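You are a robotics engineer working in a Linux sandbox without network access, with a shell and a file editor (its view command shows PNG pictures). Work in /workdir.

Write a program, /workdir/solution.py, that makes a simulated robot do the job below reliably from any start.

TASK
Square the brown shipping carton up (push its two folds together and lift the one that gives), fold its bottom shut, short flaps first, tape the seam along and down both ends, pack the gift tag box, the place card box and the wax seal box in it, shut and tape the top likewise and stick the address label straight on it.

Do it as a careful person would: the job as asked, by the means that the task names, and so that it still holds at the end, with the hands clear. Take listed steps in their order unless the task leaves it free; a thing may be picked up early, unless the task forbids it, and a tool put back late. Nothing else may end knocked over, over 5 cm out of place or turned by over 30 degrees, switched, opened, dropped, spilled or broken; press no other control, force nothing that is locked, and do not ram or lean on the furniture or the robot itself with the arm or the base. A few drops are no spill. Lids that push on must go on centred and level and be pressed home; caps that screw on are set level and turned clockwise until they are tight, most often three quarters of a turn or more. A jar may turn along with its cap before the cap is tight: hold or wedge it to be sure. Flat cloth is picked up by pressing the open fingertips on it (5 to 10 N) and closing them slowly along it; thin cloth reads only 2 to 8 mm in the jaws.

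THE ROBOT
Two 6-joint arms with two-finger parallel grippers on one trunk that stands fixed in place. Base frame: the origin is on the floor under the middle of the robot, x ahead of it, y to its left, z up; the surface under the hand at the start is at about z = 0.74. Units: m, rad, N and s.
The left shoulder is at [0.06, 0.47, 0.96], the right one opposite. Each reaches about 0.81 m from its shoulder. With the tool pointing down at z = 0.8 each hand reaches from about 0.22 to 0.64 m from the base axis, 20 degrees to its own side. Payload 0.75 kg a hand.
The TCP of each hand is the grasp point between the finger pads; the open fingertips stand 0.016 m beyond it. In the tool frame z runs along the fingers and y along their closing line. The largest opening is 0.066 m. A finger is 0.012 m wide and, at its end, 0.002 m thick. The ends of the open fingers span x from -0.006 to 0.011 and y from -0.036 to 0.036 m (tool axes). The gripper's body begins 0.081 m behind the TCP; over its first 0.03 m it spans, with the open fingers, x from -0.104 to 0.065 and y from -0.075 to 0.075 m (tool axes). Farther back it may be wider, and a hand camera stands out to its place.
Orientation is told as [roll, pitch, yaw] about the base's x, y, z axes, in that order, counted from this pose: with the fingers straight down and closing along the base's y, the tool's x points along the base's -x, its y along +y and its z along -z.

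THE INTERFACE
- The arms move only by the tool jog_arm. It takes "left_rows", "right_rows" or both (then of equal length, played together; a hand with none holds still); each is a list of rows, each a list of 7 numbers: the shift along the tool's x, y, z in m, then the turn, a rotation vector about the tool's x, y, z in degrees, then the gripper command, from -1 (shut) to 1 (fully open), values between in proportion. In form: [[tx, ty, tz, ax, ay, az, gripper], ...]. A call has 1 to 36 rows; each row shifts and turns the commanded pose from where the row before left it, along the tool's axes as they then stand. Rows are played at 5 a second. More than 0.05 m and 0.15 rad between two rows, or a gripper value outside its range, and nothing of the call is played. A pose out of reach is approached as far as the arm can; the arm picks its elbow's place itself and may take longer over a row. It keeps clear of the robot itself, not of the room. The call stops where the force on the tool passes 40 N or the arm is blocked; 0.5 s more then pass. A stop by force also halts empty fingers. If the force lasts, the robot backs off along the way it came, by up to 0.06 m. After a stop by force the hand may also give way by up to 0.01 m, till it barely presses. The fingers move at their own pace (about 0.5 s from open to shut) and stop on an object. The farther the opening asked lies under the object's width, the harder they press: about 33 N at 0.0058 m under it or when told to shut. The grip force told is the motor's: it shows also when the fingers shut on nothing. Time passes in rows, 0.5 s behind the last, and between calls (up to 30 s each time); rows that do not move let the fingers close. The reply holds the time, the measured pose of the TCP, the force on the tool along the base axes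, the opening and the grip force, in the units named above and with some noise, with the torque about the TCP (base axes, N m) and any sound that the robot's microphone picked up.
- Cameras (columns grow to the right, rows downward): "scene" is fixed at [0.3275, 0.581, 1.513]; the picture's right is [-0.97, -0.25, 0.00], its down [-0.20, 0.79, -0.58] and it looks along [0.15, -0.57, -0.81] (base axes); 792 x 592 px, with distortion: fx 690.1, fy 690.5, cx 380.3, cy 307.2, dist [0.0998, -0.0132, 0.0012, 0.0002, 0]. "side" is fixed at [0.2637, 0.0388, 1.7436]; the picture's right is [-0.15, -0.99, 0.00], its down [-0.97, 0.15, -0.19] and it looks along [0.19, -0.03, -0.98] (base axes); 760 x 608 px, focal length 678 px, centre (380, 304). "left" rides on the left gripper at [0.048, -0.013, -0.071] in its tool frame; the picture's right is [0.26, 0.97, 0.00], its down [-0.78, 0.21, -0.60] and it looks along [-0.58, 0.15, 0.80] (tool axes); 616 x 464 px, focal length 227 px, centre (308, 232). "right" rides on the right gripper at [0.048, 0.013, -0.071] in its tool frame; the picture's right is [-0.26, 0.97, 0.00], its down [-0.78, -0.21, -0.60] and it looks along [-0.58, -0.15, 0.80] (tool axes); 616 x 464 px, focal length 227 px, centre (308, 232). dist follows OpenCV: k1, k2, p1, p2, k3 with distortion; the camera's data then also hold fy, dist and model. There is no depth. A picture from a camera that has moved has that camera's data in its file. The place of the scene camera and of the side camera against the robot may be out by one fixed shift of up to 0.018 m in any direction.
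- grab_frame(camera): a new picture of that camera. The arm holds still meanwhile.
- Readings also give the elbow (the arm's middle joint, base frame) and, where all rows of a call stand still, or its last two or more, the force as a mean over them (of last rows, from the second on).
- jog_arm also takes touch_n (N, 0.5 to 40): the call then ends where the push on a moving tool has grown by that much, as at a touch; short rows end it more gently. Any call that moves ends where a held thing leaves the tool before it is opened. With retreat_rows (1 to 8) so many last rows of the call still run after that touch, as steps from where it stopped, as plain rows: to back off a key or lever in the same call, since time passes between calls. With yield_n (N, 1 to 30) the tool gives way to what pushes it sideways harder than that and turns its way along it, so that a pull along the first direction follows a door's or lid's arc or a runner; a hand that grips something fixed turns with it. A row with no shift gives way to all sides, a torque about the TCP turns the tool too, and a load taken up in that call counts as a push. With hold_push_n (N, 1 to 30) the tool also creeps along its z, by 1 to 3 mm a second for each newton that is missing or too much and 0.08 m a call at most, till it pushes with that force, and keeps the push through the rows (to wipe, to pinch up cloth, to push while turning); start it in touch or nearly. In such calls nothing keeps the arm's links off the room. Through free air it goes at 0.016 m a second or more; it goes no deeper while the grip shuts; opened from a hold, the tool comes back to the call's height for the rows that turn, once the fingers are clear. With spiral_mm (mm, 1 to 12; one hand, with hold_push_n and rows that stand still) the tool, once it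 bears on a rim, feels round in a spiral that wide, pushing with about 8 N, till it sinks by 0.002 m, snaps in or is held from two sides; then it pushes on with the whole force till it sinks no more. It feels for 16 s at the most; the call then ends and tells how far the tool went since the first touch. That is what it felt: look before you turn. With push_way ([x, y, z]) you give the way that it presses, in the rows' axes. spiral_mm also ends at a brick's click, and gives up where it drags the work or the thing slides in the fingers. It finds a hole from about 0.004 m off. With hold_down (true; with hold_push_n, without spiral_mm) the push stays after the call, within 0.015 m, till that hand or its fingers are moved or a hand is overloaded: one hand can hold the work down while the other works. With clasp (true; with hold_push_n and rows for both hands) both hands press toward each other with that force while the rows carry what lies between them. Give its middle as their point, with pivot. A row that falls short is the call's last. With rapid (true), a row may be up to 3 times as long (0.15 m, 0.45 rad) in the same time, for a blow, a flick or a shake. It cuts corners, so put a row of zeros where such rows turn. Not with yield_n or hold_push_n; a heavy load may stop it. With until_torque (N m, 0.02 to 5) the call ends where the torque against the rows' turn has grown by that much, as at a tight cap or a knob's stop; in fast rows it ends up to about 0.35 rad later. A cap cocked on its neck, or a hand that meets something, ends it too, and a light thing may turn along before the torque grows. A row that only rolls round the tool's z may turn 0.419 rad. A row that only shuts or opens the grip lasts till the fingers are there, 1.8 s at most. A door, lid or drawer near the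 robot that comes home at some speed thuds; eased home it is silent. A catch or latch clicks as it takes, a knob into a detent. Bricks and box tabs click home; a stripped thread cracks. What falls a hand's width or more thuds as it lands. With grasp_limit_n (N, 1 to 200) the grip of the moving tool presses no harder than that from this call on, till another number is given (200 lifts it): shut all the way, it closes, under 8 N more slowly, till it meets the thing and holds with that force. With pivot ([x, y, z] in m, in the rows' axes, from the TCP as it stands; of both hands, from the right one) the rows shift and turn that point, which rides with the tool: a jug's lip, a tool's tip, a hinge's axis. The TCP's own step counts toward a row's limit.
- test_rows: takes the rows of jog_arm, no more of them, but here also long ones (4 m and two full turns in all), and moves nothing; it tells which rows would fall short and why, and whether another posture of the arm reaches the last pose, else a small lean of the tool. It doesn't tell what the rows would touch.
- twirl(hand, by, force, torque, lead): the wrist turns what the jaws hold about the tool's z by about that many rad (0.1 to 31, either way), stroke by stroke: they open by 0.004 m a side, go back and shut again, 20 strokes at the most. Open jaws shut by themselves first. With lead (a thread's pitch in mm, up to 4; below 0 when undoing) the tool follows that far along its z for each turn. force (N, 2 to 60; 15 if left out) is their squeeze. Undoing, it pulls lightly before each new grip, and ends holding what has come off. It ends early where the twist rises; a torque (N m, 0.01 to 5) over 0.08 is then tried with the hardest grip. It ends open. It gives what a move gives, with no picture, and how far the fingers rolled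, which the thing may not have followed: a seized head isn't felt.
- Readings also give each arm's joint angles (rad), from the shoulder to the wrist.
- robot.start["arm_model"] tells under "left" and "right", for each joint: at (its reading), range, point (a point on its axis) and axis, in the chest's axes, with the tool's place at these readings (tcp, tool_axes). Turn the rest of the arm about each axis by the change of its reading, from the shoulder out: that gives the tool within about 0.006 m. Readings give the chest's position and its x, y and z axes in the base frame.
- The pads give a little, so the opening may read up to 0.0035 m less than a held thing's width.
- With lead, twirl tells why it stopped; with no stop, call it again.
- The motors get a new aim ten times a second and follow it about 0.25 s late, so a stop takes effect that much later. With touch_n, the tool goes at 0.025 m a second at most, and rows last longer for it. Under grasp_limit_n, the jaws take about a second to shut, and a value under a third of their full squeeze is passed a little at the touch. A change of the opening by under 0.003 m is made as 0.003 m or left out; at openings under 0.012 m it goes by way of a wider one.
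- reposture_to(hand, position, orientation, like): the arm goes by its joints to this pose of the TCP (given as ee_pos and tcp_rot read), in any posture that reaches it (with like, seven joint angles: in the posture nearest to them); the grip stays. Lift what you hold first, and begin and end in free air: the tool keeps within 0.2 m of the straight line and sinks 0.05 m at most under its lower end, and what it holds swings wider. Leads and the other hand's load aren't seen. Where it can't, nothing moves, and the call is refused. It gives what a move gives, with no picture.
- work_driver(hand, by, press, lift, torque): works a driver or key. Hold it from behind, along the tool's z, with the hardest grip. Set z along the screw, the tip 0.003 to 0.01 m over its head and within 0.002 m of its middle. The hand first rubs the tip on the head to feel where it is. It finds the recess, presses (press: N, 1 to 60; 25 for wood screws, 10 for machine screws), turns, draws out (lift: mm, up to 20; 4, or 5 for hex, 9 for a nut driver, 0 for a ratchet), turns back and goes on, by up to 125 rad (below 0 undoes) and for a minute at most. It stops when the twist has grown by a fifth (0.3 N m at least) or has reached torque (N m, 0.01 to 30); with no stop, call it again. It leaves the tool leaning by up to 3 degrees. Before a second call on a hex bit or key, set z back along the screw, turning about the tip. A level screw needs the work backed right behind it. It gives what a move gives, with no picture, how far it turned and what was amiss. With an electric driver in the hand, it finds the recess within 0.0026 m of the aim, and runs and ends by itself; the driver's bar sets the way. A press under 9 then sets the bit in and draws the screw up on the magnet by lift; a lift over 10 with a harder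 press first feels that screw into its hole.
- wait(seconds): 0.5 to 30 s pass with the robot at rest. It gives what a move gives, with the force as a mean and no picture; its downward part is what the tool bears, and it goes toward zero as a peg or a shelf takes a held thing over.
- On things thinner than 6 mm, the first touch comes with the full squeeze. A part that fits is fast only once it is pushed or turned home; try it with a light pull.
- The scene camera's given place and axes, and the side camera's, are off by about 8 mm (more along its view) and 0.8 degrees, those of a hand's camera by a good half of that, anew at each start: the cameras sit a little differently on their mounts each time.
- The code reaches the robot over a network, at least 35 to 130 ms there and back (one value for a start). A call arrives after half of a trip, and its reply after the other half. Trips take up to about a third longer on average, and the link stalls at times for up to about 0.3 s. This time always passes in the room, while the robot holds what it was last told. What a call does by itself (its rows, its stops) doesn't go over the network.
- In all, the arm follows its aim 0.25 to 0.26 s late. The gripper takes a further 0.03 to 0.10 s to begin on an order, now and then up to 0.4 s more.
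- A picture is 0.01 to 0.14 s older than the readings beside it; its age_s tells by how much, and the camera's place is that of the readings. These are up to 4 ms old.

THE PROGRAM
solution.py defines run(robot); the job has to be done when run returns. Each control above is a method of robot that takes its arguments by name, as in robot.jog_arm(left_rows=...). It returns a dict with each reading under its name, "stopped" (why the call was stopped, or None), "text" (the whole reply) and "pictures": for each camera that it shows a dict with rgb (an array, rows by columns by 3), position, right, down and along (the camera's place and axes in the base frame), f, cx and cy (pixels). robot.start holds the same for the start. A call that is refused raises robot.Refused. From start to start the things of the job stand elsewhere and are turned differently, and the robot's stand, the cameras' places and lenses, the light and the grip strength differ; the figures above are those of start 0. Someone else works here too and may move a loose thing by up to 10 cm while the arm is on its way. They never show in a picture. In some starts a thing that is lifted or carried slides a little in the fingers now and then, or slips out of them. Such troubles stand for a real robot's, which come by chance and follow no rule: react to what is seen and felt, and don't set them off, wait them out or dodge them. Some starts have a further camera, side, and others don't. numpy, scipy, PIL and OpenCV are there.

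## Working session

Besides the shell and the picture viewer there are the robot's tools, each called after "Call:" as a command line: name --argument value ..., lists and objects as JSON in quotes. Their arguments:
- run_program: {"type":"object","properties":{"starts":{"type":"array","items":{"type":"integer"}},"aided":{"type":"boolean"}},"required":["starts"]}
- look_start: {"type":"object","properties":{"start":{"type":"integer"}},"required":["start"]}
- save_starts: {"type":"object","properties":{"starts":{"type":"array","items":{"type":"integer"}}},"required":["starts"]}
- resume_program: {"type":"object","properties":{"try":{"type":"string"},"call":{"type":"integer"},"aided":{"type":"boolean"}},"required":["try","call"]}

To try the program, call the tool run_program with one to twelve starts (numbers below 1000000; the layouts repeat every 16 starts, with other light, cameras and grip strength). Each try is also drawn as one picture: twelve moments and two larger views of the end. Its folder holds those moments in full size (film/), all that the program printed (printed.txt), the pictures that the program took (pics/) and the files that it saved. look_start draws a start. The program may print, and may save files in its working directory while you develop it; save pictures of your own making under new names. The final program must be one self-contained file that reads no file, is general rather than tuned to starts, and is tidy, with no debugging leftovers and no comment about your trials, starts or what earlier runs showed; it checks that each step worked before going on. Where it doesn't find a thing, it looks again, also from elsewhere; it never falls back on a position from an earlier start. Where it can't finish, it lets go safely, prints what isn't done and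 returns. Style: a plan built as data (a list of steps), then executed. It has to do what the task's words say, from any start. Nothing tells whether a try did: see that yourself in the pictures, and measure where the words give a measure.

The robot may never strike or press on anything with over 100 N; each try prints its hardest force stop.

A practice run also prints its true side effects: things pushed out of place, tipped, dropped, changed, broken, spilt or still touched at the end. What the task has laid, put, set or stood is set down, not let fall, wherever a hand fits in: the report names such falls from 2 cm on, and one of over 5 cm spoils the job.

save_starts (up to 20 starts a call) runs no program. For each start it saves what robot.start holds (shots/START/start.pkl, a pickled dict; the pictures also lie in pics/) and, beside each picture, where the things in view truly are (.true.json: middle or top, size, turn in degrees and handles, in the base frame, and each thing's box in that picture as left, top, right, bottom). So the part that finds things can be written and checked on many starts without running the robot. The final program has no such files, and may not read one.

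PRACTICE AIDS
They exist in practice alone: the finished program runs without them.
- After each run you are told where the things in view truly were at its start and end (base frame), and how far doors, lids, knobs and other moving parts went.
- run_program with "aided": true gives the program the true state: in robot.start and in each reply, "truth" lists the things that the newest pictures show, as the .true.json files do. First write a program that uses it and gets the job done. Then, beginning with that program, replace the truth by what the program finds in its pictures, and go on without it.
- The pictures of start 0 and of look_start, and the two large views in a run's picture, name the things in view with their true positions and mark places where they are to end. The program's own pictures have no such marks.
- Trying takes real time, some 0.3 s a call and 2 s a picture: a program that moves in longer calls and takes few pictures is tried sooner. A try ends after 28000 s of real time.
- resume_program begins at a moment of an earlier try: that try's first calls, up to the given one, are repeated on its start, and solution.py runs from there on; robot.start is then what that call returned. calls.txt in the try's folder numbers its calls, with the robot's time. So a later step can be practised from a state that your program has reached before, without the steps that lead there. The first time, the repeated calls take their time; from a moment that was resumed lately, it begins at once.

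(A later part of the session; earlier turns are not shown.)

```bash
cd /workdir; cat src/k_fold.py; cat src/i_turn.py; cat src/f_cell.py
```

```text
# ---------------------------------------------------------------- folding an end shut

def on_flap(carton, k, angle, radius, shift, R, force=0.0, off=0.0, finger=0.0):
    """The pose that pushes on a standing carton's flap, folded so far, at that distance from its crease."""
    hinge, t = carton.hinge(k), rad(angle)
    normal = hinge.R @ vec(-np.cos(t), 0, np.sin(t))
    point = hinge(radius * vec(np.sin(t), 0, np.cos(t))) + (CARD / 2 + off) * normal + shift
    return pressing(point, normal, R, finger).pushing(-force * normal)


def flap_path(carton, k, last, radius, shift, axes, force, finger=0.0):
    """From clear above a flap onto it, and round with it to the last angle; axes(angle) gives the hand's axes."""
    first = min(deg(carton.flaps[k]), last - 20)

    def at(angle, force=0.0, off=0.0):
        return on_flap(carton, k, angle, radius, shift, axes(angle), force, off, finger)

    angles = np.linspace(first, last, int((last - first) / 12) + 2)
    return [at(first, off=0.03) + 0.04 * EZ, at(first, off=0.018)] + [at(a, force * min(1, (a - first) / 45)) for a in angles]


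def short_path(carton, arm, last, across):
    inward = arm.side * carton.u
    return flap_path(carton, 2 + arm.side, last, 0.05, across * carton.w, lambda a: aim(slant(inward, 50 - a / 8), -inward), 5)


def holding_path(carton, arm):
    """One open finger presses the short flap on its side down; then the hand rights itself, a finger on each flap."""
    inward, k, where = arm.side * carton.u, 2 + arm.side, 0.046 * carton.w

    def axes(lean):
        return aim(rot(rad(10) * carton.u) @ slant(inward, lean), -carton.w)

    finger = -0.0345 * np.sign(axes(0)[:, 1] @ inward)
    path = flap_path(carton, k, 97, 0.0725, where, lambda a: axes(28), 3.5, finger)
    path += [on_flap(carton, k, 97, 0.0725, where, axes(lean), force, 0, finger) for lean, force in ((17, 3.5), (6, 7))]
    return path + [path[-1] + 0.015 * EZ, path[-1] + (0.1 * EZ - 0.04 * outward(arm, carton.top))]


def long_flap_hold(carton, arm, k, angle, lean=65, roll=-1):
    """The pose that pinches a long flap, folded so far, by its end on the hand's side."""
    inward, flap = arm.side * carton.u, carton.hinge(k) @ Pose(R=rot(rad(angle) * EY))
    z = inward * np.sin(rad(lean)) - flap.R[:, 2] * np.cos(rad(lean))
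    return tips_at(flap(0.048 * EZ) - 0.08 * inward, aim(z, roll * flap.R[:, 2]))


def pinching_way(cell, arm, k):
    """The fingers take a long flap by its end, turn it about its crease and let it come back half way."""
    carton, paths, arm.grip = cell.carton, [], grip_for(0.03)
    angles = np.linspace(min(deg(carton.flaps[k]), 50), 78, 9)
    for how in product((65, 75, 85), (-1, 1)):
        start, *poses = (long_flap_hold(carton, arm, k, angle, *how) for angle in (*angles, 68, 58, 48))
        pushing = [pose.pushing(-(3 + angle / 25) * EZ) for pose, angle in zip(poses, angles[1:])]
        paths.append([backed(start, 0.045) + 0.03 * EZ, backed(start, 0.045), start] + pushing + poses[-3:])
    return Way(arm, paths, cell.obstacles("carton"))


def folding_costs(cell, carton, sites, holder, helper):
    """The costs of shutting an end with one hand as the holder of the short flaps."""
    hands = [(holder, pose) for pose in holding_path(carton, holder)[-3:-1]]
    hands += [(arm, pose) for arm in (holder, helper) for pose in short_path(carton, arm, 100, 0)[1::5]]
    hands += [(arm, long_flap_hold(carton, arm, k, angle)) for arm, k in ((helper, 0), (holder, 2)) for angle in (0, 78)]
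    return site_costs(cell, carton, sites, hands)


def closing_costs(cell, carton, sites):
    return np.minimum(folding_costs(cell, carton, sites, cell.left, cell.right), folding_costs(cell, carton, sites, cell.right, cell.left))


def fold_states(carton):
    return [carton.folded(*angles) for angles in ((0, 57, 0, 57), (42, 88, 42, 88), (42, 88, 0, 88), (0, 0, 0, 0))]


def fold_short_flaps(cell):
    """Both hands fold the short flaps in together; they spring back half way. The push would flatten a carton that is
    not square."""
    carton = cell.known("carton", *fold_states(cell.carton))
    if carton.flaps[1::2].min() > rad(40):
        return
    carton = bring(cell, closing_costs, taping_costs)
    if off_square(carton) > 4:
        raise Trouble("the carton does not stand square")
    cell.left.grip = cell.right.grip = -1.0
    ways = [Way(arm, [short_path(carton, arm, 100, 0)]) for arm in (cell.left, cell.right)]
    cell.approach("carton", *ways)
    cell.move({way.arm: way.path[2:] for way in ways}, 0.1)
    cell.call("wait", seconds=3)
    cell.move({way.arm: eased(way.path[:-4:-1]) + [way.path[-3] + (0.06 * EZ - 0.02 * way.arm.side * carton.u)] for way in ways}, 0.12)
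    cell.things["carton"] = cell.carton.folded(0, 57, 0, 57)
    if cell.locate(*fold_states(cell.carton)[::3]).flaps[1::2].min() < rad(40):
        raise Trouble("the short flaps have not stayed folded")


def hold_short_flaps(cell, holder, helper):
    """Both hands press the short flaps down, and the holder takes both over. Returns the path by which it is to leave."""
    carton, holder.grip, helper.grip = cell.carton, 1.0, -1.0
    hold, press = Way(holder, [holding_path(carton, holder)]), Way(helper, [short_path(carton, helper, 93, -0.02)])
    cell.approach("carton", hold, press)
    cell.move({holder: hold.path[2:-4], helper: press.path[2:]}, 0.08)
    cell.move({holder: hold.path[-4:-2]}, 0.05)
    cell.move({helper: [helper.goal + 0.01 * EZ, helper.goal + (0.07 * EZ - 0.06 * helper.side * carton.u)]}, 0.1)
    return hold.path[-2:]


def turn_long_flap(cell, way, last):
    cell.move({way.arm: way.path[2]}, 0.08)
    cell.pinch(way.arm)
    cell.move({way.arm: way.path[3:last]}, 0.1)


def fold_long_flaps(cell):
    """One hand holds the short flaps down while the other folds the near long flap over them; then it folds the far flap.
    With both flaps in their fingers, the hands slide the carton to a better site for taping if there is need."""
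    carton, arms = cell.known("carton", *fold_states(cell.carton)), (cell.left, cell.right)
    if carton.flaps[1::2].min() < rad(80) or carton.flaps[0] < rad(25):
        holder, helper = min(arms, arms[::-1], key=lambda pair: folding_costs(cell, carton, carton.x[None, :3], *pair)[0])
        leaving = hold_short_flaps(cell, holder, helper)
        near = pinching_way(cell, helper, 0)
        cell.begin(near)
        turn_long_flap(cell, near, -3)
        cell.move({holder: leaving}, 0.1)
    else:
        holder, helper = max(arms, arms[::-1], key=lambda pair: min(pinching_way(cell, arm, k).ease for arm, k in zip(pair, (2, 0))))
        near = pinching_way(cell, helper, 0)
        cell.approach("carton", near)
        turn_long_flap(cell, near, -3)
    cell.things["carton"] = cell.carton.folded(78, 88, deg(cell.carton.flaps[2]), 88)
    far = pinching_way(cell, holder, 2)
    cell.begin(far)
    turn_long_flap(cell, far, 5)
    cell.move({helper: near.path[-3:], holder: far.path[5:-3]}, 0.1)
    cell.call("wait", seconds=6)
    cell.move({holder: far.path[-3:]}, 0.1)
    carton = cell.things["carton"] = cell.carton.folded(42, 88, 42, 88)
    site, gain = best_site(cell, carton, [taping_costs, holding(*((arm, arm.goal) for arm in arms))])
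    if gain > 0.6:
        slide(cell, arms, carton, site, 2)
    cell.release(arms, 0.02)
    cell.move({arm: backed(arm.goal, 0.05) for arm in arms}, 0.1)
    flaps = cell.locate(cell.carton, *fold_states(cell.carton)[::2]).flaps
    if flaps[::2].min() < rad(25) or flaps[1::2].min() < rad(78):
        raise Trouble("the long flaps have not stayed over the short ones")


# ---------------------------------------------------------------- turning the carton over

def rolling_hold(carton, lean=25):
    """In the lying carton's frame: the pose in which the left hand pinches the upper of the flaps toward the robot."""
    point = vec(WIDTH * np.cos(carton.shear) - 0.018, 0.026 - HEIGHT / 2 - FLAP, WIDTH * np.sin(carton.shear) + CARD / 2)
    return tips_at(point, aim(heading(rad(90 - lean)), -EX))


def rolled(carton):
    """The carton as it stands when it has been rolled away from the robot, and the point that it rolls on."""
    stance, end = ("upturned", HEIGHT / 2 + FLAP) if carton.stance == "lying" else ("upright", HEIGHT / 2 + CARD)
    middle = carton.level((WIDTH / 2 * np.cos(carton.shear), end + CARD + WIDTH / 2, 0))
    return Carton(stance, np.r_[middle[:2], carton.x[2:4]]), vec(0, end, -CARD)


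def rolling_path(carton, site, hold):
    pivot, start, end = rolled(carton)[1], carton.pose @ hold, site.pose @ hold
    path = [backed(start, 0.045) + 0.08 * EZ, backed(start, 0.045), start]
    for angle in range(6, 91, 6):
        t = np.clip((angle - 12) / 60, 0, 1)
        R = carton.level.toward(site.level, t).R @ rot(-rad(angle) * EX)
        path.append(Pose(carton.pose(pivot) * (1 - t) + site.pose(pivot) * t - R @ pivot, R) @ hold)
    return path + [backed(end, 0.05)]


def rolling_hands(cell, carton):
    """The left hand's poses as it begins to roll the lying carton."""
    path = rolling_path(carton, rolled(carton)[0], rolling_hold(carton))
    return [(cell.left, path[k]) for k in (1, 2, 5)]


def roll_up(cell, stance):
    """The left hand takes the lying carton by a flap, and rolls it onto its far end at a site that suits the work to come."""
    arm, carton = cell.left, cell.carton
    if carton.stance != stance:
        carton = cell.known("carton", rolled(carton)[0])
    if carton.stance == stance:
        return
    standing = rolled(carton)[0]
    work = [packing_costs] * (stance == "upright") + [closing_costs, taping_costs]
    site = best_site(cell, standing, [holding((arm, standing.pose @ rolling_hold(carton))), work[0]], work[1:])[0]
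    arm.grip = 0.2
    way = Way(arm, [rolling_path(carton, site, rolling_hold(carton, lean)) for lean in (25, 33, 15, 41)], cell.obstacles("carton"))
    cell.approach("carton", way)
    cell.move({arm: way.path[2]}, 0.08)
    cell.pinch(arm)
    cell.move({arm: way.path[3:-1]}, 0.1)
    cell.release([arm], 0.04)
    cell.move({arm: way.path[-1]}, 0.1)
    cell.things["carton"] = site
    if cell.locate(site, carton).stance != stance:
        raise Trouble("the carton has not stayed standing")


def tipped(carton):
    """The upturned carton as it lies when it has been tipped away from the robot."""
    middle = carton.level((WIDTH / 2 * np.cos(carton.shear), WIDTH / 2 + CARD + FLAP + HEIGHT / 2, 0))
    return Carton("tipped", np.r_[middle[:2], carton.x[2], np.pi - carton.shear])


def tipping_path(carton, site, arm):
    """The shut fingertips press on an end wall, at its upper near corner, and go round the carton's far foot, which they
    draw over the table so that the carton comes to lie at the site."""
    first = carton.level @ Pose((WIDTH / 2 + CARD) * EY)
    last = site.level @ tipped(carton).level.inv() @ first

    def at(angle, force=0.0, off=0.0):
        foot = first.toward(last, np.clip((angle - 8) / 52, 0, 1)) @ Pose(R=rot(-rad(angle) * EX))
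        point, inward = foot((-arm.side * (END + off) - 0.057 / np.tan(carton.shear), 0.015 - WIDTH, 0.15)), arm.side * foot.R[:, 0]
        return tips_at(point, aim(slant(inward, 80), foot.R[:, 1])).pushing(force * inward)

    return ([at(0, off=0.04) + 0.09 * EZ, at(0, off=0.02), at(0)] + [at(angle, 8) for angle in range(0, 91, 5)]
            + [at(90), at(90, off=0.025), at(90, off=0.04) + 0.1 * EZ])


def tip_over(cell):
    """Both hands clasp the taped carton by its ends and tip it onto its far wall."""
    carton, arms = cell.carton, (cell.left, cell.right)
    if carton.stance == "upturned":
        carton = cell.known("carton", tipped(carton))
    if carton.stance == "tipped":
        return
    lying = tipped(carton)
    hands = [(arm, pose) for arm in arms for pose in tipping_path(carton, lying, arm)[-10::4]]
    site = best_site(cell, lying, [holding(*hands, *rolling_hands(cell, lying))])[0]
    cell.left.grip = cell.right.grip = -1.0
    ways = [Way(arm, [tipping_path(carton, site, arm)]) for arm in arms]
    cell.approach("carton", *ways)
    for first, last, speed in ((2, 4, 0.04), (4, -2, 0.08), (-2, None, 0.15)):
        cell.move({way.arm: way.path[first:last] for way in ways}, speed)
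    carton, cell.things["carton"] = cell.carton, site
    if cell.locate(site, carton).stance != "tipped":
        raise Trouble("the carton has not tipped over")


# ---------------------------------------------------------------- getting about

FAINT, SEEN, SURE = 0.25, 0.42, 0.68                    # shares of an outline that hint at a thing, show it, and leave no doubt


def slant(toward, degrees):
    """The direction that leans so far from straight down."""
    return np.asarray(toward) * np.sin(rad(degrees)) - EZ * np.cos(rad(degrees))


def outward(arm, point):
    """The level direction from an arm's shoulder to a point."""
    return unit((point - shoulder(arm.hand)) * (1, 1, 0))


def pressing(point, normal, R, finger=0.0):
    """The pose in which the shut fingertips, or the one so far along y, just touch a face at that point."""
    return tips_at(point + normal * (np.abs(normal @ R)[:2] @ (0.005, 0.0015 if finger else 0.003)) - finger * R[:, 1], R)


def backed(pose, by):
    """The pose drawn back along the fingers."""
    return pose + -by * pose.R[:, 2]


def eased(path):
    """The poses without their pushes."""
    return [pose.pushing(np.zeros(3)) for pose in path]


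def joint_route(start, end, first, last):
    """A route of the joints on which the arm is raised so far at first and at last. Rows can't take the wrist through its
    straight pose, so the middle leg is a hop over that, or else has no length."""
    a, b = start - first * np.eye(6)[1], end - last * np.eye(6)[1]
    crossing = a[4] * b[4] < 0
    middle, hop = a + (a[4] / (a[4] - b[4]) if crossing else 0.5) * (b - a), 0.15 * crossing * np.sign(a[4]) * np.eye(6)[4]
    return [start, a, middle + hop, middle - hop, b, end]


GUN_HOLD = tips_at(vec(-0.072, -0.0276, -0.0155), aim(slant(EX, 42), -EX))


def straightened(hold):
    """The hold on the gun with its handle flat between the pads, as it comes to lie once its weight is off them."""
    return Pose(hold.p * (1, 0, 1) + GUN_HOLD.p * EY, rot(rotvec(hold.R @ GUN_HOLD.R.T) * EY) @ GUN_HOLD.R)


class Way:
    """Of several paths of poses for an arm, the one that it follows with the most ease, and its posture at the start."""

    def __init__(self, arm, paths, obstacles=(), enough=0.3, postures=2):
        self.arm, self.path, self.q, self.ease, self.choice = arm, None, None, -np.inf, None
        for k, path in enumerate(paths):
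            for q in arm.postures(path[0], arm.aim)[:postures]:
                track = arm.trace(path, q)
                if track is None:
                    continue
                ease = min(enough, *arm.ease(np.array(track))) - 0.003 * np.abs(q - arm.aim).sum() - 0.04 * k / len(paths)
                if obstacles and ease > self.ease:
                    ease += 20 * min(0, *(clearance(arm_blocks(arm, q), obstacles) - 0.008 for q in track))
                if ease > self.ease:
                    self.path, self.q, self.ease, self.choice = path, q, ease, k


class Cell(Rig):
    """The rig, and what is known of the things on the table."""

    def __init__(self, robot):
        super().__init__(robot)
        self.things, self.homes, self.doubted, self.taped = {}, {}, set(), []

    @property
    def carton(self):
        return self.things["carton"]

    @property
    def edge(self):
        """Where the table begins, a little before the mat."""
        return self.mat[0] - 0.235

    @property
    def table(self):
        return [span((self.edge - 0.02, 1), (-1, 1), (0.5, TABLE))]

    def obstacles(self, *but):
        """The blocks of the robot's body, the leaflet behind the mat and the things that lie about, but for those named."""
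        x, y, _ = self.mat
        but += (self.left.carried, self.right.carried)
        body = placed(Pose((self.left.error[6:9] + self.right.error[6:9]) / 2), BODY)
        leaflet = span((x + 0.245, x + 0.5), (y - 0.25, y + 0.25), (0.7, 1.0))
        return body + [leaflet] + [block for name, thing in self.things.items() if name not in but for block in thing.blocks()]

    def travel(self, goals):
        """Goes through free air to joint readings ({arm: q}), with the arms raised on the way as far as is needed."""
        fixed = self.obstacles() + self.table

        def room(qs):
            left, right = (arm_blocks(arm, qs.get(arm, arm.aim)) for arm in (self.left, self.right))
            moving = (left if self.left in goals else []) + (right if self.right in goals else [])
            return min(clearance(moving, fixed), clearance(left, right))

        def least_room(routes):
            return min(room({arm: route[k] + (route[k + 1] - route[k]) * t for arm, route in routes.items()})
                       for k, count in enumerate((3, 6, 1, 6, 3)) for t in (np.arange(count) + 0.5) / count)

        need, tried = min(0.03, room({}), room(goals)) - 0.003, []
        for raised in ((0, 0), (0, 0.2), (0.2, 0), (0.2, 0.2), (0.2, 0.45), (0.45, 0.2), (0.45, 0.45), (0.7, 0.7)):
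            routes = {arm: joint_route(arm.aim, q, *raised) for arm, q in goals.items()}
            tried.append((least_room(routes), routes))
            if tried[-1][0] >= need:
                break
        least, routes = max(tried, key=lambda t: t[0])
        if least < min(0, need) - 0.01:
            raise Trouble("there is no clear way for the arms")
        hopping = [arm for arm, route in routes.items() if route[2][4] != route[3][4]]
        if hopping:
            self.swing({arm: route[1:3] for arm, route in routes.items()})
        for arm in hopping:
            self.sync(arm, routes[arm][3])
        self.swing({arm: route[4:] if hopping else [route[1], route[2], route[4], route[5]] for arm, route in routes.items()})

    def begin(self, *ways):
        """Takes the arms to the start of their ways and on to the second pose, where they settle."""
        if any(way.path is None for way in ways):
            raise Trouble("the work is out of reach")
        self.travel({way.arm: way.q for way in ways})
        self.move({way.arm: way.path[1] for way in ways})
        self.settle(*(way.arm for way in ways))

    def approach(self, name, *ways):
        """Begins the ways to a thing, looks at it once more, and shifts them to where it is now."""
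        known = self.things[name]
        self.begin(*ways)
        thing, support = self.spot(self.views(), [known])
        distance, turn = known.level.gap(thing.level)
        if support >= SEEN:
            self.things[name] = thing
        if support < SEEN or distance > 0.015 or turn > 0.15:
            self.move({way.arm: way.path[0] for way in ways})
            raise Trouble(f"the {name} is not where it was")
        for way in ways:
            way.path = [(thing.level @ known.level.inv() @ pose).pushing(pose.push) for pose in way.path]

    def watch(self, middle, spread=0.0, back=0.25):
        """Takes the hands, clear over everything, to where their cameras see a place, or one to either side of it."""
        goals = {}
        for arm in self.arms.values():
            place, foot = middle + arm.side * spread * EY, shoulder(arm.hand) * (1, 1, 0)
            toward = outward(arm, place)
            out = (place - foot) @ toward - back
            height = TABLE + (0.39 if arm.carried else 0.31)
            pose = tips_at(foot + np.clip(out, 0.24, 0.42) * toward + height * EZ, aim(slant(toward, 24), -toward))
            goals[arm] = arm.postures(pose, vec(0, 0, 0, 0, 1.3, 0))[0] if out < 0.55 else parked(arm)
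        self.travel(goals)
        for arm in goals:
            if arm.adrift:
                self.sync(arm, arm.aim)

    def views(self, *names):
        """New pictures, of all cameras if none is named, in which the arms are marked."""
        solids = corners([(pose, half + 0.003) for arm in self.arms.values() for pose, half in arm_blocks(arm, arm.q)])
        views = [self.look(name) for name in names or (*self.fixed, *SIDE)]
        for view in views:
            view.hide(solids)
        return views

    def screened(self, views, thing):
        """The views with the things marked that stand between their cameras and this one."""
        others = [other for name, other in self.things.items() if name not in (thing.name, "board", self.left.carried, self.right.carried)]
        return [view.behind([solid for other in others if norm(other.x[:2] - view.pose.p[:2]) < norm(thing.x[:2] - view.pose.p[:2])
                             for solid in corners(other.blocks())]) for view in views]

    def spot(self, views, guesses, within=0.13):
        """The best fit of a thing in any of the guessed states, where it was or within that distance, and its support.
        Between states whose outlines fit alike, the colours inside them decide; the first guess is the likeliest."""
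        if guesses[0].name in self.things:
            views = self.screened(views, guesses[0])
        fits = [guess.fitted(views, WIDE) for guess in guesses]
        best = fits[0]
        if fits[1:]:
            best = max(fits, key=lambda fit: fit[1] + 12 * coverage(views, is_carton, corners(fit[0].blocks())) + 0.04 * (fit is fits[0]))
        if best[1] < SURE:
            x, y = guesses[0].x[:2]
            places = table_grid(np.arange(max(x - within, self.edge), min(x + within, self.mat[0] + 0.3), 0.02),
                                np.arange(max(y - within, -0.72), min(y + within, 0.72), 0.02), TABLE).reshape(-1, 3)
            best = max(best, find(views, guesses, places), key=lambda fit: fit[1])
        return best

    def locate(self, *guesses, views=None):
        """Finds a thing in one of the guessed states, looking from several places if need be."""
        name, place, best = guesses[0].name, guesses[0].level.p, (None, 0)
        for lookout in [None] * bool(views) + [(place,), (self.mat, 0.0, 0.45), (self.mat, 0.3), (place, 0.0, 0.12)]:
            if lookout:
                self.watch(*lookout)
                views = self.views()
            best = max(best, self.spot(views, guesses, 1.0), key=lambda fit: fit[1])
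            if best[1] >= SEEN + 0.1:
                break
        if best[1] < SEEN:
            raise Trouble(f"the {name} is not to be seen")
        self.things[name] = best[0]
        self.doubted.discard(name)
        return best[0]

    def known(self, name, *states):
        """A thing as it was last seen. After any trouble it is looked for anew, also in these other states."""
        return self.locate(self.things[name], *states) if name in self.doubted else self.things[name]

    def pinch(self, *arms):
        for arm in arms:
            arm.grip, arm.pinching = -1.0, True
        self.stay(arms, 3)

    def release(self, arms, opening):
        for arm in arms:
            arm.grip, arm.pinching = grip_for(opening), False
            self.carry(arm, None)
        self.stay(arms, 3, grasp_limit_n=200)

    def carry(self, arm, name, hold=Pose()):
        """Notes that an arm holds a thing, or nothing; hold is the pose of the TCP in the thing's frame."""
        kind = KINDS.get(name, NOTHING)
        arm.carried, arm.hold, arm.held = name, hold, placed(hold.inv(), kind.blocks)
        arm.load, arm.point = (kind.mass, hold.inv().p), hold.inv()(ROLLER) if kind is GUN else TIP

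    def show_gun(self):
        """Holds the gun up between the arms, with its side toward the right hand's camera."""
        ahead, side = unit(vec(1, -1, -0.5)), heading(rad(-135))
        gun = Pose((0.44, 0.12, TABLE + 0.375), np.column_stack([ahead, np.cross(side, ahead), side]))
        toward = slant(heading(rad(70)), 65)
        eye = tips_at(gun.p - 0.15 * toward, aim(toward, -EZ))
        self.travel({arm: arm.postures(pose, arm.aim)[0] for arm, pose in ((self.left, gun @ self.left.hold), (self.right, eye))})

    def check_hold(self, arm):
        """Looks how the thing that an arm carries lies in its fingers. The gun may also have pried them apart."""
        name, closing, pried = arm.carried, np.abs(arm.hold.R[:, 1]), arm.carried == "tape gun"
        if pried:
            self.show_gun()
        arm.held, spread = [], np.r_[0.006 - 0.0045 * closing, 0.012 + 0.07 * closing + 0.1 * pried * EZ]
        views, thing, support = self.views(*self.fixed, "right"), Thing(name, arm.pose @ arm.hold.inv()), FAINT
        for turn in (0, 0.25, -0.25):
            guess = Thing(name, arm.pose @ Pose(R=rot(turn * EY)) @ arm.hold.inv())
            thing, support = max((thing, support), guess.fitted(views, WIDE, spread, arm.hold.p), key=lambda fit: fit[1])
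            if support >= SEEN:
                break
        hold = thing.pose.inv() @ arm.pose
        self.carry(arm, name, straightened(hold) if pried else hold)
        if abs(arm.opening - KINDS[name].width) > 0.008:
            raise Trouble(f"the {name} is not in the fingers as it should be")

    def recover(self):
        """After trouble: lets the carton go, notes what has been lost, and draws the hands back from the work."""
        self.doubted = set(self.things)
        for arm in self.arms.values():
            if arm.pinching or (arm.carried and arm.opening < KINDS[arm.carried].width - 0.01):
                self.release([arm], 0.03)
            self.carry(arm, arm.carried, arm.hold)
            arm.push = np.zeros(3)
        for arm in sorted(self.arms.values(), key=lambda arm: not arm.carried):
            if self.things and clearance(arm_blocks(arm, arm.q), self.obstacles() + self.table) < 0.02:
                self.withdraw(arm)

    def withdraw(self, arm):
        """Draws a hand up, an empty one first back along its fingers; where it can't go that way, the shoulder raises it."""
        back = arm.pose + 0.04 * EZ if arm.carried else backed(arm.pose, 0.04) + 0.005 * EZ
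        for goal in (back, back + (0.07 * EZ - 0.02 * outward(arm, back.p))):
            for speed in (0.08, 0.04, 0.02):
                with suppress(Trouble):
                    self.move({arm: goal}, speed)
                    break
            else:
                self.glide({arm: [(arm.aim - 0.12 * np.eye(6)[1], np.zeros(3))]}, 0.05)


def survey(cell):
    """Finds all the things. The board lies under the boxes, turned as they are."""
    views = cell.views(*cell.fixed)
    cell.watch(cell.mat, 0.25)
    views += cell.views(*SIDE)
    for name in ("tape gun", "label feeder", *BOXES):
        cell.locate(Thing(name).at(np.r_[cell.mat[:2], 0]), views=views)
    cell.locate(Carton("lying", np.r_[cell.mat[:2], -SQUARE, rad(2)]), views=views)
    boxes = np.array([cell.things[name].x for name in BOXES])
    cell.things["board"] = Thing("board").at(np.r_[boxes[:, :2].mean(0), np.angle(np.exp(4j * boxes[:, 2]).sum()) / 4])
```

```bash
cd /workdir; cat src/c_rig.py; cat t216.py; cat t231.py; cat dry.py; cat mos.py; cat vf.py
```

```text
# ---------------------------------------------------------------- moving the arms

LAG = rad(vec(0.1, 0.8, 0.48, 0.25, 0.27, 0.2))         # how far friction keeps each joint behind its command
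DROOP = rad(vec(0, 0.21, 0.3, 1.6, 1.6, 1.6))           # how far each joint sinks for 1 N m of the arm's own weight
GIVE = rad(vec(0.76, 0.18, 0.16, 0.85, 0.16, 3.0))      # how far each joint gives to 1 N m from outside
STRETCHED = vec(-9, -9, CRANK + 0.1, -9, -9, -9)
ERROR_SPREAD = np.r_[rad(vec(0.8, 0.5, 0.5, 3, 2, 3)), 0.012, 0.012, 0.002, [0.0035] * 3, [rad(0.5)] * 3]


def read_pose(reply, hand):
    return Pose(reply[hand + "_ee_pos"], Rotation.from_euler("xyz", reply[hand + "_tcp_rot"]).as_matrix() @ DOWN)


def grip_for(opening):
    return float(np.clip((opening - 0.002) / 0.032 - 1, -1, 1))


def tips_at(point, R):
    """The pose of the TCP that puts the middle of the fingertips at a point."""
    return Pose(point - R @ TIP, R)


class Arm:
    """One arm: how its true pose differs from its readings, and what to command to reach a true pose."""

    def __init__(self, hand, start):
        self.hand, self.side = hand, SIDE[hand]
        self.error = np.zeros(15)                       # joint offsets, shift of the base, shift and turn of the camera
        self.sightings = []
        self.command = read_pose(start, hand)
        self.mount = self.command.inv() @ camera_pose(start["pictures"][hand])
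        self.read(start)
        self.aim = self.q.copy()                        # the joint readings that the last row was meant to give
        self.trend, self.bias, self.adrift = np.zeros(6), np.zeros(6), False
        self.grip, self.push, self.point = 1.0, np.zeros(3), TIP
        self.carried, self.hold, self.pinching = None, Pose(), False
        self.taken = None                               # the hand's pose as it took the thing, from where that lay
        self.held, self.load = [], (0.0, np.zeros(3))   # the blocks of what it carries; their mass and its place

    def read(self, reply):
        rough = np.delete(reply[self.hand + "_joint angles"], 2)
        self.q = inverse(self.hand, read_pose(reply, self.hand), rough)[0]
        self.opening = reply[self.hand + "_finger_gap"]
        self.force = vec(*reply[self.hand + "_wrist_force"])

    def true(self, q, error=None):
        error = self.error if error is None else error
        return forward(self.hand, q + error[:6]) + error[6:9]

    def eye(self, error=None):
        error = self.error if error is None else error
        return Pose(self.mount.p + error[9:12], rot(error[12:]) @ self.mount.R)

    @property
    def pose(self):
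        return self.true(self.q)

    @property
    def goal(self):
        return self.true(self.aim).pushing(self.push)

    @property
    def miss(self):
        return self.pose(self.point) - self.goal(self.point)

    def postures(self, pose, near, margin=0.06):
        """The joint readings that give a true pose, the nearest to `near` first."""
        found = [q - self.error[:6] for q in inverse(self.hand, pose + -self.error[6:9], near + self.error[:6])]
        return [q for q in found if (q > Q_LOW + margin).all() and (q < Q_HIGH - margin).all() and q[2] > CRANK + 0.15]

    def trace(self, path, q):
        """The joint readings along a path of true poses from q on, or None where the arm can't follow it."""
        track = [q]
        for pose in path:
            found = self.postures(pose, track[-1])
            if not found or np.abs(found[0] - track[-1]).max() > 1.5:
                return None
            track.append(found[0])
        return track[1:]

    def bend(self, path, point, slacks):
        """Smooth joint readings, clear of the joints' ends and of a straight wrist, that keep a point of the hand on a path
        of poses and let the hand's axes give way where they must; slacks are the matrices of how far they may turn.
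        Returns them and the worst turn, as a multiple of the slack."""
        count, weights, best = len(path), np.linalg.inv(slacks), (None, np.inf)
        smooth = np.kron(np.diff(np.eye(count), axis=0), np.eye(6)) / 0.35
        for q in inverse(self.hand, path[count // 2], self.aim):
            track, low, high = np.tile(q, (count, 1)), np.maximum(Q_LOW + 0.11, STRETCHED + 0.5), Q_HIGH - 0.2
            (low if q[4] > 0 else high)[4] = 0.2 * np.sign(q[4])
            for _ in range(30):
                outside = np.clip(track, low, high) - track
                normal = smooth.T @ smooth + np.diag(1e3 * (outside != 0).ravel() + 1.0)
                pull, misses = 1e3 * outside.ravel() - smooth.T @ smooth @ track.ravel(), []
                for k, (pose, weight) in enumerate(zip(path, weights)):
                    points, axes, tcp = chain(self.hand, track[k] + self.error[:6])
                    rates = np.vstack([np.cross(axes, tcp(point) - points).T / 0.001, weight @ axes.T])
                    misses.append(np.r_[(pose(point) - tcp(point) - self.error[6:9]) / 0.001, weight @ rotvec(pose.R @ tcp.R.T)])
                    normal[6 * k:6 * k + 6, 6 * k:6 * k + 6] += rates.T @ rates
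                    pull[6 * k:6 * k + 6] += rates.T @ misses[-1]
                step = np.linalg.solve(normal, pull).reshape(count, 6)
                track = track + step / np.maximum(1, np.abs(step).max(1, keepdims=True) / 0.25)
                if np.abs(step).max() < 0.004:
                    break
            best = min(best, (track, np.abs(misses).max()), key=lambda b: b[1])
        return best

    def ease(self, q):
        """How far, in rad, the arm is from its joints' ends, from full stretch and from a straight wrist."""
        ends = np.minimum(q - Q_LOW, Q_HIGH - q).min(-1)
        return np.min([ends, 0.6 * (q[..., 2] - CRANK - 0.1), np.abs(q[..., 4]), np.abs(q[..., 4] + self.error[4])], 0)

    def sag(self, q):
        """How far the joints give under the arm's own weight, the load and the push that is asked for."""
        points, axes, tcp = chain(self.hand, q)

        def torque(at, force, joints=6):
            return (np.cross(at - points, force) * axes).sum(1) * (np.arange(6) < joints)

        weight = -9.81 * EZ
        own = torque(points[2], 0.7 * weight, 2) + torque(points[3], 0.5 * weight, 3) + torque(tcp((-0.015, 0, -0.12)), 0.3 * weight)
        return DROOP * own + GIVE * (torque(tcp(self.load[1]), self.load[0] * weight) - torque(tcp(self.point), self.push)) + self.bias

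    def ask(self, q):
        """What to command for the joints to come to rest at q."""
        self.trend = np.clip(self.trend + (q - self.aim) / rad(0.12), -1, 1)
        return np.clip(q - self.sag(q) + LAG * self.trend, np.maximum(Q_LOW + 0.01, STRETCHED), Q_HIGH - 0.01)

    def row(self, q, push):
        self.push = push
        command = forward(self.hand, self.ask(q))
        step = self.command.inv() @ command
        shift, turn = step.p, rotvec(step.R)
        shift, turn = shift * min(1, 0.0495 / (norm(shift) + 1e-12)), turn * min(1, 0.149 / (norm(turn) + 1e-12))
        self.command, self.aim = self.command @ Pose(shift, rot(turn)), q
        return [float(x) for x in (*shift, *deg(turn), self.grip)]

    def calibrate(self, q, pose, information):
        """Takes in one sighting of the camera's true pose at the joint readings q."""
        floor = np.diag([0.0005 ** 2] * 3 + [0.002 ** 2] * 3)
        weight = np.linalg.cholesky(np.linalg.inv(np.linalg.inv(information) + floor)).T
        self.sightings.append((q, pose, weight))

        def misses(x):
            out = []
            for q, seen, weight in self.sightings:
                eye = self.true(q, x * ERROR_SPREAD) @ self.eye(x * ERROR_SPREAD)
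                out.append(weight @ np.r_[seen.p - eye.p, rotvec(seen.R @ eye.R.T)])
            return np.concatenate(out)

        fit = least_squares(lambda x: np.r_[misses(x), x], self.error / ERROR_SPREAD, loss="soft_l1", f_scale=2.0)
        self.error = fit.x * ERROR_SPREAD
        return np.abs(misses(fit.x)).max()


class Rig:
    """Both arms and all cameras, in the frame in which the mat lies where it was first seen."""

    def __init__(self, robot):
        self.robot, self.reply = robot, robot.start
        self.arms = {hand: Arm(hand, robot.start) for hand in SIDE}
        self.left, self.right = self.arms["left"], self.arms["right"]
        self.fixed = {name: camera_pose(p) for name, p in robot.start["pictures"].items() if name not in SIDE}
        self.white = {name: vec(5.45, 0, 0.02) for name in robot.start["pictures"]}
        self.mat = None

    def call(self, control, **arguments):
        self.reply = getattr(self.robot, control)(**arguments)
        for arm in self.arms.values():
            arm.read(self.reply)
        return self.reply

    def look(self, name):
        picture = self.robot.grab_frame(camera=name)["pictures"][name]
        if name in self.fixed:
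            return View(name, picture, self.fixed[name], self.white[name])
        arm = self.arms[name]
        q = inverse(name, camera_pose(picture) @ arm.mount.inv(), arm.q)[0]
        view = View(name, picture, arm.true(q) @ arm.eye(), self.white[name])
        view.q = q
        return view

    def play(self, tracks, patience=0, **options):
        """Plays tracks ({arm: [(q, push), ...]}) together, a row for each entry; patience is how often they may stall."""
        count = max(len(track) for track in tracks.values())
        for first in range(0, count, 36):
            rows = {arm.hand + "_rows": [arm.row(*track[min(k, len(track) - 1)]) for k in range(first, min(count, first + 36))]
                    for arm, track in tracks.items()}
            reply = self.call("jog_arm", **rows, **options)
            if reply["stopped"] or "out of reach" in reply["text"]:
                for arm in tracks:
                    arm.aim, arm.push, arm.adrift = arm.q.copy(), np.zeros(3), True
                    arm.command = forward(arm.hand, arm.q if reply["stopped"] else arm.ask(arm.q))
                stall = re.search(r"row (\d+).*force", reply["stopped"] or "")
                if patience and stall:
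                    return self.go_on(tracks, first + int(stall[1]), patience - 1)
                raise Trouble("a move was cut short: " + (reply["stopped"] or "out of reach"))

    def go_on(self, tracks, row, patience):
        """Near full stretch the joints' friction may stop a light push as if it were a hard one. Goes on from that row,
        slowly and with less push."""
        for arm in tracks:
            arm.aim = arm.q + arm.sag(arm.q)
        rest = {arm: [(q, 0.7 * push) for q, push in track[min(row, len(track)) - 1:]] for arm, track in tracks.items()}
        self.glide(rest, 0.008, patience=patience)

    def glide(self, tracks, speed=np.inf, **options):
        """Plays tracks together, with more rows between their entries where one would be too long or too fast."""
        fine = {arm: [] for arm in tracks}
        for k in range(max(len(track) for track in tracks.values())):
            ends = {arm: (fine[arm][-1] if k else (arm.aim, arm.push), track[min(k, len(track) - 1)]) for arm, track in tracks.items()}
            marks = np.linspace(0, 1, 2 + int(max(np.abs(b[0] - a[0]).max() for a, b in ends.values()) / 0.1))
            rows = np.r_[0, np.cumsum(np.max([rows_needed(arm, a, b, marks, speed) for arm, (a, b) in ends.items()], 0) + 1e-6)]
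            for t in np.interp(np.linspace(0, rows[-1], int(rows[-1] - 1e-3) + 2)[1:], rows, marks):
                for arm, (a, b) in ends.items():
                    fine[arm].append((a[0] + (b[0] - a[0]) * t, a[1] + (b[1] - a[1]) * t))
        self.play(fine, **options)

    def move(self, goals, speed=0.2, **options):
        """Straight lines through one or more true poses ({arm: pose or [pose, ...]}), the hands keeping pace."""
        goals = {arm: [arm.goal] + (goal if isinstance(goal, list) else [goal]) for arm, goal in goals.items()}
        paths = {arm: [] for arm in goals}
        for k in range(1, max(len(goal) for goal in goals.values())):
            ends = {arm: (goal[min(k - 1, len(goal) - 1)], goal[min(k, len(goal) - 1)]) for arm, goal in goals.items()}
            parts = max(1, *(int(np.ceil(max(d, a / 4) * 5 / speed - 1e-6)) for d, a in (p.gap(q) for p, q in ends.values())))
            for arm, (a, b) in ends.items():
                paths[arm] += [a.toward(b, (j + 1) / parts) for j in range(parts)]
        tracks = {arm: arm.trace(path, arm.aim) for arm, path in paths.items()}
        if None in tracks.values():
            raise Trouble("a hand can't follow its path")
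        self.glide({arm: list(zip(tracks[arm], (pose.push for pose in paths[arm]))) for arm in paths}, **options)

    def swing(self, routes):
        """Goes by the joints through free air ({arm: [q, ...]})."""
        self.glide({arm: [(q, np.zeros(3)) for q in route] for arm, route in routes.items()})

    def sync(self, arm, q):
        """Goes by the joints to q, and leaves the commanded pose known exactly."""
        arm.push = np.zeros(3)
        command = forward(arm.hand, arm.ask(q))
        try:
            self.call("reposture_to", hand=arm.hand, position=command.p.tolist(), like=np.insert(q, 2, 0).tolist(),
                      orientation=Rotation.from_matrix(command.R @ DOWN).as_euler("xyz").tolist())
            arm.command, arm.aim, arm.adrift = command, q, False
        except self.robot.Refused:
            self.swing({arm: [q]})

    def stay(self, arms, rows=1, **options):
        self.play({arm: [(arm.aim, arm.push)] * rows for arm in arms}, **options)

    def settle(self, *arms):
        """In free air: learns by how much the joints have missed their aim, and makes up for it."""
        for arm in arms:
            miss = arm.q - arm.aim
            arm.bias += miss * np.where(miss * arm.trend < 0, 1.0, 0.7)
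            arm.trend = np.where(np.abs(miss) > rad(0.15), -np.sign(miss), arm.trend)
        self.stay(arms)

    def grip(self, arm, opening, rows=3, **options):
        arm.grip = grip_for(opening)
        self.stay([arm], rows, **options)


def rows_needed(arm, a, b, marks, speed):
    """How many rows a straight move of the joints takes from mark to mark. Near full stretch the joints' friction reads
    as a great force, so the arm has to rise and fold slowly there."""
    qs, rows = a[0] + (b[0] - a[0]) * marks[:, None], []
    poses, step = [forward(arm.hand, q) for q in qs], qs[1] - qs[0]
    for q, here, there in zip(qs, poses, poses[1:]):
        distance, turn = here.gap(there)
        pace = max(norm(there(arm.point) - here(arm.point)), turn / 4) * 5 / speed
        folding = max(step[2], -2 * step[1]) / (0.01 * np.exp(max(0, q[2] + step[2] / 2 - 0.76) / 0.14))
        rows.append(max(distance / 0.044, turn / 0.135, pace, folding, np.abs(step).max() / 0.25, norm(b[1] - a[1]) * marks[1] / 5))
    return rows


# ---------------------------------------------------------------- calibration

# camera's place from the mat's middle (y to the hand's own side), height over the table, and the wrist's roll
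SIGHTINGS = [(-0.13, 0.22, 0.36, 0.6), (-0.04, 0.14, 0.27, 2.3), (-0.17, 0.05, 0.27, 1.2), (-0.2, 0.15, 0.24, -0.8),
             (-0.02, 0.25, 0.30, -1.9), (-0.12, 0.1, 0.33, -0.2), (-0.1, 0.2, 0.3, 1.7)]


def parked(arm):
    return vec(0.25, -0.45, 1.75, 0, 1.75, 0.25)


def gaze(arm, eye, target, roll):
    """Joint readings that put the hand's camera at `eye`, looking at `target`, with the wrist rolled about so."""
    poses = [Pose(eye, aim(target - eye, heading(a))) @ arm.eye().inv() for a in np.arange(0, 2 * np.pi, 0.2)]
    found = [q for pose in poses for q in arm.postures(pose, arm.aim, 0.15) if q[2] > 0.55 and q[4] > 0.25 and abs(q[3]) < 1.4]
    return min(found, key=lambda q: abs(q[5] - roll), default=None)


def calibrate(rig):
    for arm in rig.arms.values():
        rig.sync(arm, parked(arm))
    views = [rig.look(name) for name in rig.fixed]
    rig.mat = find_mat(views)
    if rig.mat is None:
        raise Trouble("the mat is not to be seen")
    for view in views:
        if align_to_mat(view, rig.mat, 0.012, 0.015, (25, 12, 6, 3, 2)) is not None:
            rig.fixed[view.name] = view.pose
        rig.white[view.name] = table_white(view, rig.mat)
    for arm in rig.arms.values():
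        for x, y, z, roll in SIGHTINGS:
            q = gaze(arm, rig.mat + vec(x, y * arm.side, z), rig.mat + vec(-0.02, 0.03 * arm.side, 0), roll)
            if q is None:
                continue
            rig.sync(arm, q)
            view = rig.look(arm.hand)
            information = align_to_mat(view, rig.mat, 0.02, 0.06, (45, 25, 12, 6, 3, 2))
            if information is not None and view.grid_marks > 50:
                rig.white[arm.hand] = table_white(view, rig.mat)
                worst = arm.calibrate(view.q, view.pose, information)
                if len(arm.sightings) >= 5 and worst < 4:
                    break
        rig.sync(arm, parked(arm))
        if len(arm.sightings) < 3:
            raise Trouble(f"the {arm.hand} hand's camera can't be set against the mat")


from dry import *
import dry as D
w=W[8]; print({k:np.round(v,3) for k,v in w.items()})
def mk(x):
    robot=Fake(); robot.width=0; cell=robot.cell=CELL[0]=Dry(robot); cell.mat=w['mat']; cell.pics=0; cell.target=None
    for a in cell.arms.values(): a.aim=a.q=parked(a); a.command=forward(a.hand,a.aim)
    cell.things={n:Thing(n).at(v) for n,v in w.items() if n in('tape gun','label feeder')}
    cell.things['carton']=Carton('upright',np.r_[x[:2],rad(x[2]),SQUARE]).folded(42,88,42,88); cell.low={}; cell.who={}; cell.tags=[]
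    return cell
for x in ((0.411,-0.008,-82),(0.43,-0.02,-80),(0.42,-0.015,-80)):
    cell=mk(np.array(x)); c=cell.carton; site,gain=best_site(cell,c,[taping_costs])
    print(x,'cost',taping_costs(cell,c,c.x[None,:3]),'best',np.round(site.x[:2],3),deg(site.x[2]),'gain',round(gain,2),'gun room',round(1e3*clearance(c.blocks(),cell.things['tape gun'].blocks())),'feeder',round(1e3*clearance(c.blocks(),cell.things['label feeder'].blocks())))
    arms=(cell.left,cell.right); print('  roles',[folding_costs(cell,c,c.x[None,:3],*p) for p in (arms,arms[::-1])])
    for arm in arms:
        for k in (0,2):
            way=pinching_way(cell,arm,k)
            if way.path:
                T=arm.trace(way.path,way.q); B=[arm_blocks(arm,q) for q in T]
                print('  ',arm.hand,k,'choice',way.choice,'ease',round(way.ease,2),{n:[round(1e3*clearance(b,t.blocks())) for b in B[::2]] for n,t in cell.things.items() if n!='carton'})
    try: fold_long_flaps(cell)
    except Trouble as e: print(e)
    print('  ',{n:(round(v),cell.who.get(n)) for n,v in cell.low.items() if v<WARN[n]},np.round(cell.carton.x[:2],3),deg(cell.carton.x[2]))
import dry as D, lib, sys
from dry import *
def rolled_askew(cell,stance):
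    roll_up(cell,stance); cell.things['carton']=cell.carton.sheared(85)
D.PLAN=PLAN[:4]+[(PLAN[4][0],rolled_askew,'upturned')]+PLAN[5:6]
if __name__=='__main__':
    from multiprocessing import Pool
    with Pool(2) as p:
        for r in p.imap(partial(D.dry,verbose=False),list(W)): print(r.split(' ')[0],[x for x in r.split(' | ') if x.startswith(('5:','6:'))] or r[-200:],flush=True)
# kinematic dry run of the whole plan on saved layouts: arms reach their aim exactly, perception returns what is expected
import sys,os,io,pickle,time
import lib
from lib import *
from functools import partial
W=pickle.load(open(os.environ.get('W','/workdir/worlds16.pkl'),'rb')); START=pickle.load(open('/workdir/shots/15/start.pkl','rb'))
class Refused(Exception): pass
class Fake:
    start=START; Refused=Refused; t=0
    def rep(s):
        r=dict(stopped=None,text='',t=round(s.t,1),heard='')
        for h,a in s.cell.arms.items():
            p=forward(h,a.aim); r[h+'_ee_pos']=p.p; r[h+'_tcp_rot']=Rotation.from_matrix(p.R@DOWN).as_euler('xyz')
            r[h+'_joint angles']=np.insert(a.aim,2,0); r[h+'_finger_gap']=s.width; r[h+'_wrist_force']=[0,0,0]
        return r
    def jog_arm(s,**k): s.t+=0.6+0.2*len(k.get('left_rows') or k.get('right_rows')); return s.rep()
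    def wait(s,seconds): s.t+=seconds; return s.rep()
    def reposture_to(s,**k): return s.rep()
class Dry(Cell):
    def look(s,n): s.pics+=1
    def views(s,*n): s.pics+=len(n) or 4; return [0]
    def spot(s,views,guesses,within=0): return guesses[0],0.9
    def approach(s,name,*ways):
        if name in KINDS: s.robot.width=KINDS[name].width
        s.target=name; super().approach(name,*ways)
    def begin(s,*ways):
        s.free=True; super().begin(*ways); s.free=False
    def play(s,tracks,**o):
        n=max(len(t) for t in tracks.values()); fixed=s.obstacles('carton','board',s.target)
        for k in list(range(0,n,3))+[n-1]:
            qs={a:(tracks[a][min(k,len(tracks[a])-1)][0] if a in tracks else a.aim) for a in s.arms.values()}; B={a:arm_blocks(a,q) for a,q in qs.items()}
            for a in tracks:
                q=qs[a]; note(s,'q3'+a.hand[0],deg(q[2])); note(s,'lim',deg(min((q-Q_LOW).min(),(Q_HIGH-q).min()))); note(s,'table',1e3*clearance(B[a][8:12],s.table)); note(s,'body',1e3*clearance(B[a][:-1],fixed[:3])); note(s,'obst',1e3*clearance(B[a],fixed[3:]),lambda:who(a,B[a],{n:t.blocks() for n,t in s.things.items() if n not in('carton','board',s.target,a.carried)}|dict(leaf=fixed[3:4])))
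                if a.carried=='tape gun' and not s.taping: note(s,'guncart',1e3*clearance(B[a],s.carton.blocks()))
                if getattr(s,'free',0) and a.carried!='tape gun' and k>2: note(s,'touch',1e3*clearance(B[a],s.carton.blocks()),lambda:who(a,B[a],{f'c{j}':[b] for j,b in enumerate(s.carton.blocks())}))
            note(s,'arms',1e3*clearance(B[s.left],B[s.right]),lambda:who(s.left,B[s.left],{f'r{j}':[b] for j,b in enumerate(B[s.right])}))
        super().play(tracks,**o)
def who(a,B,T):
    n=min(T,key=lambda n:clearance(B,T[n])); return f'{a.hand[0]}{np.argmin([clearance([b],T[n]) for b in B])}/{n[:5]}'
def note(s,k,v,f=None):
    if k=='obst' and v<4 and f and f().startswith('l9/tape'): return
    if v<s.low.get(k,1e9):
        s.low[k]=v
        if v<WARN[k]:
            fr=sys._getframe(1)
            while fr.f_code.co_name in('play','glide','move','swing','stay','travel','begin','approach','settle','gl','watch','locate','sync','grip','pinch','release'): last=fr.f_code.co_name; fr=fr.f_back
            s.who[k]=f'[{f() if f else ""} {last}:{fr.f_lineno}]'
Carton.fitted=lambda s,*a:(s,0.9); Thing.fitted=lambda s,*a:(s,0.9)
_do=lib.draw_out; lib.draw_out=lambda c,p,n,*a:(_do(c,p,n,*a),1.0*(len(n)==1))[1]; lib.tape_shares=lambda *a:(1,1,1); lib.agreement=lambda *a:np.ones(1)
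for f in ('slide',):
    def wrapd(f,g):
        def h(cell,*a,**k): cell.tags.append(f if f=='slide' else f'push{a[1]:.2f}'); return g(cell,*a,**k)
        return h
    setattr(lib,f,wrapd(f,getattr(lib,f)))
_gl=lib.gun_legs
def gl(c,a,h): r=_gl(c,a,h); note(CELL[0],'-askew',-r[1]*10); return r
lib.gun_legs=gl; CELL=[None]
_hw=lib.holder_way
def hw(c,legs):
    c.taping=True; w,p,ln=_hw(c,legs); K=c.carton; d=K.x[:2]-shoulder('left')[:2]; T=w.arm.trace(w.path,w.q)
    passing=[b for q,_ in legs["over"][-3:]+legs["start"][::2] for b in arm_blocks(c.left,q)]
    c.tags.append(f'd{norm(d):.2f}a{deg(np.arctan2(d[1],d[0])-K.x[2]):.0f}k{-c.low["-askew"]/10:.1f} H{p}q3={deg(min(q[2] for q in T)):.0f}r{1e3*clearance(passing,arm_blocks(w.arm,T[-2])):.0f}'); return w,p,ln
lib.holder_way=hw
Dry.taping=False
_rt=lib.run_tape
def rt(c):
    _rt(c); c.taping=False
lib.run_tape=rt
WARN=dict(guncart=5,touch=5,table=4,q3l=41,q3r=41,lim=6,body=3,obst=4,arms=0); WARN['-askew']=-15
_tl=lib.take_label
def tl(c):
    _tl(c); c.tags.append(f"L{c.label_hold}lay{lib.laying_way(c,*c.label_hold).choice}")
lib.take_label=tl
_pw=lib.peering_way
def pw(c,a):
    w=_pw(c,a); c.tags.append(f"P{w.choice}:{w.ease:.2f}"); return w
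lib.peering_way=pw
def dry(s,verbose):
    w=W[s]; robot=Fake(); robot.width=0; cell=robot.cell=CELL[0]=Dry(robot); cell.mat=w['mat']; cell.pics=0; cell.target=None
    for a in cell.arms.values(): a.aim=a.q=parked(a); a.command=forward(a.hand,a.aim)
    cell.things={n:Carton('lying',x) if n=='carton' else Thing(n).at(x) for n,x in w.items() if n!='mat'}
    b=np.array([w[n] for n in BOXES]); cell.things['board']=Thing('board').at(np.r_[b[:,:2].mean(0),b[0,2]])
    out=[]; t=time.time()
    for k,(text,step,*args) in list(enumerate(PLAN+[('leave',leave)]))[2:]:
        cell.low={}; cell.who={}; cell.tags=[]; err=None
        try: step(cell,*args)
        except Trouble as e:
            import traceback; err=f'{e} @'+'<'.join(f'{f.name}:{f.lineno}' for f in traceback.extract_tb(sys.exc_info()[2])[:0:-1][:4])
        bad=' '.join(f'{n}={v:.0f}{cell.who.get(n,"")}' for n,v in cell.low.items() if v<WARN[n] or verbose)
        c=cell.carton.x; where=f'({c[0]:.2f},{c[1]:.2f},{deg(c[2]):.0f})' if cell.tags or step is roll_up else ''
        if bad or err or where: out.append(f'{k}:{step.__name__[:10]}{where}{"".join("+"+t for t in cell.tags)} {bad}'+(f' FAIL {err}' if err else ''))
        if err: break
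    return f'#{s} t={robot.t:.0f} p={cell.pics} cpu={time.time()-t:.0f} '+(' | ' if not verbose else '\n').join(out)
if __name__=='__main__':
    from multiprocessing import Pool
    S=[int(a) for a in sys.argv[1:] if a[0]!='-'] or list(W)
    with Pool(2) as p:
        for r in p.imap(partial(dry,verbose='-v' in sys.argv),S): print(r,flush=True)
# mos.py run start cols scale name... : a mosaic of the program's own pictures
import sys,cv2,glob,numpy as np
d=glob.glob(f'/workdir/runs/{int(sys.argv[1]):03d}_start{sys.argv[2]}')[0]; cols=int(sys.argv[3]); w=int(sys.argv[4]); ims=[]
for n in sys.argv[5:]:
    im=cv2.resize(cv2.imread(glob.glob(f'{d}/pics/{n}*.png')[0]),(w,w*3//4),interpolation=cv2.INTER_AREA); cv2.putText(im,n,(4,16),0,0.55,(0,255,255),2); ims.append(im)
ims+=[np.zeros_like(ims[0])]*(-len(ims)%cols)
cv2.imwrite('/workdir/shots.png',np.vstack([np.hstack(ims[i:i+cols]) for i in range(0,len(ims),cols)]))
# vf.py run:start ... : for each try the last look at the bottom's tape, the packed carton, the last look at the top's tape, and the label
import sys,cv2,numpy as np
from pe import peers
rows=[]; W=int(1920/6)
for a in sys.argv[1:]:
    run,start=a.split(':'); d,G=peers(run,start); kinds=['+'.join(c[:2] for _,c in g if c!='side') for g in G]
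    singles=[k for k,t in enumerate(kinds) if t=='ri' and G[k][0][0]>100]
    looks=[k+1 for k,t in enumerate(kinds) if t=='sc+ri' and k>3 and kinds[k-3]=='sc+ri' and kinds[k-1]==kinds[k-2]=='sc+le+ri' and G[k][0][0]-G[k-1][0][0]>15 and not singles[0]-2<=k<=singles[-1]]
    b=[k for k in looks if k<singles[0]][-1]; t=[k for k in looks if k>singles[-1]][-1]
    pick=lambda k,c:[f'{n:03d}_{m}' for n,m in G[k] if m==c][0]
    names=[pick(b,'left'),pick(b,'right'),pick(singles[-1],'right'),pick(t,'left'),pick(t,'right'),pick(len(G)-1,'left')]
    ims=[]
    for j,n in enumerate(names):
        im=cv2.imread(f'{d}/pics/{n}.png'); im=im[:300,110:510] if j in (0,1,3,4) else im
        im=cv2.resize(im,(W,W*3//4),interpolation=cv2.INTER_AREA); cv2.putText(im,f'{start} {n}',(4,16),0,0.55,(0,255,255),2); ims.append(im)
    rows.append(np.hstack(ims))
cv2.imwrite('shots.png',np.vstack(rows))
```

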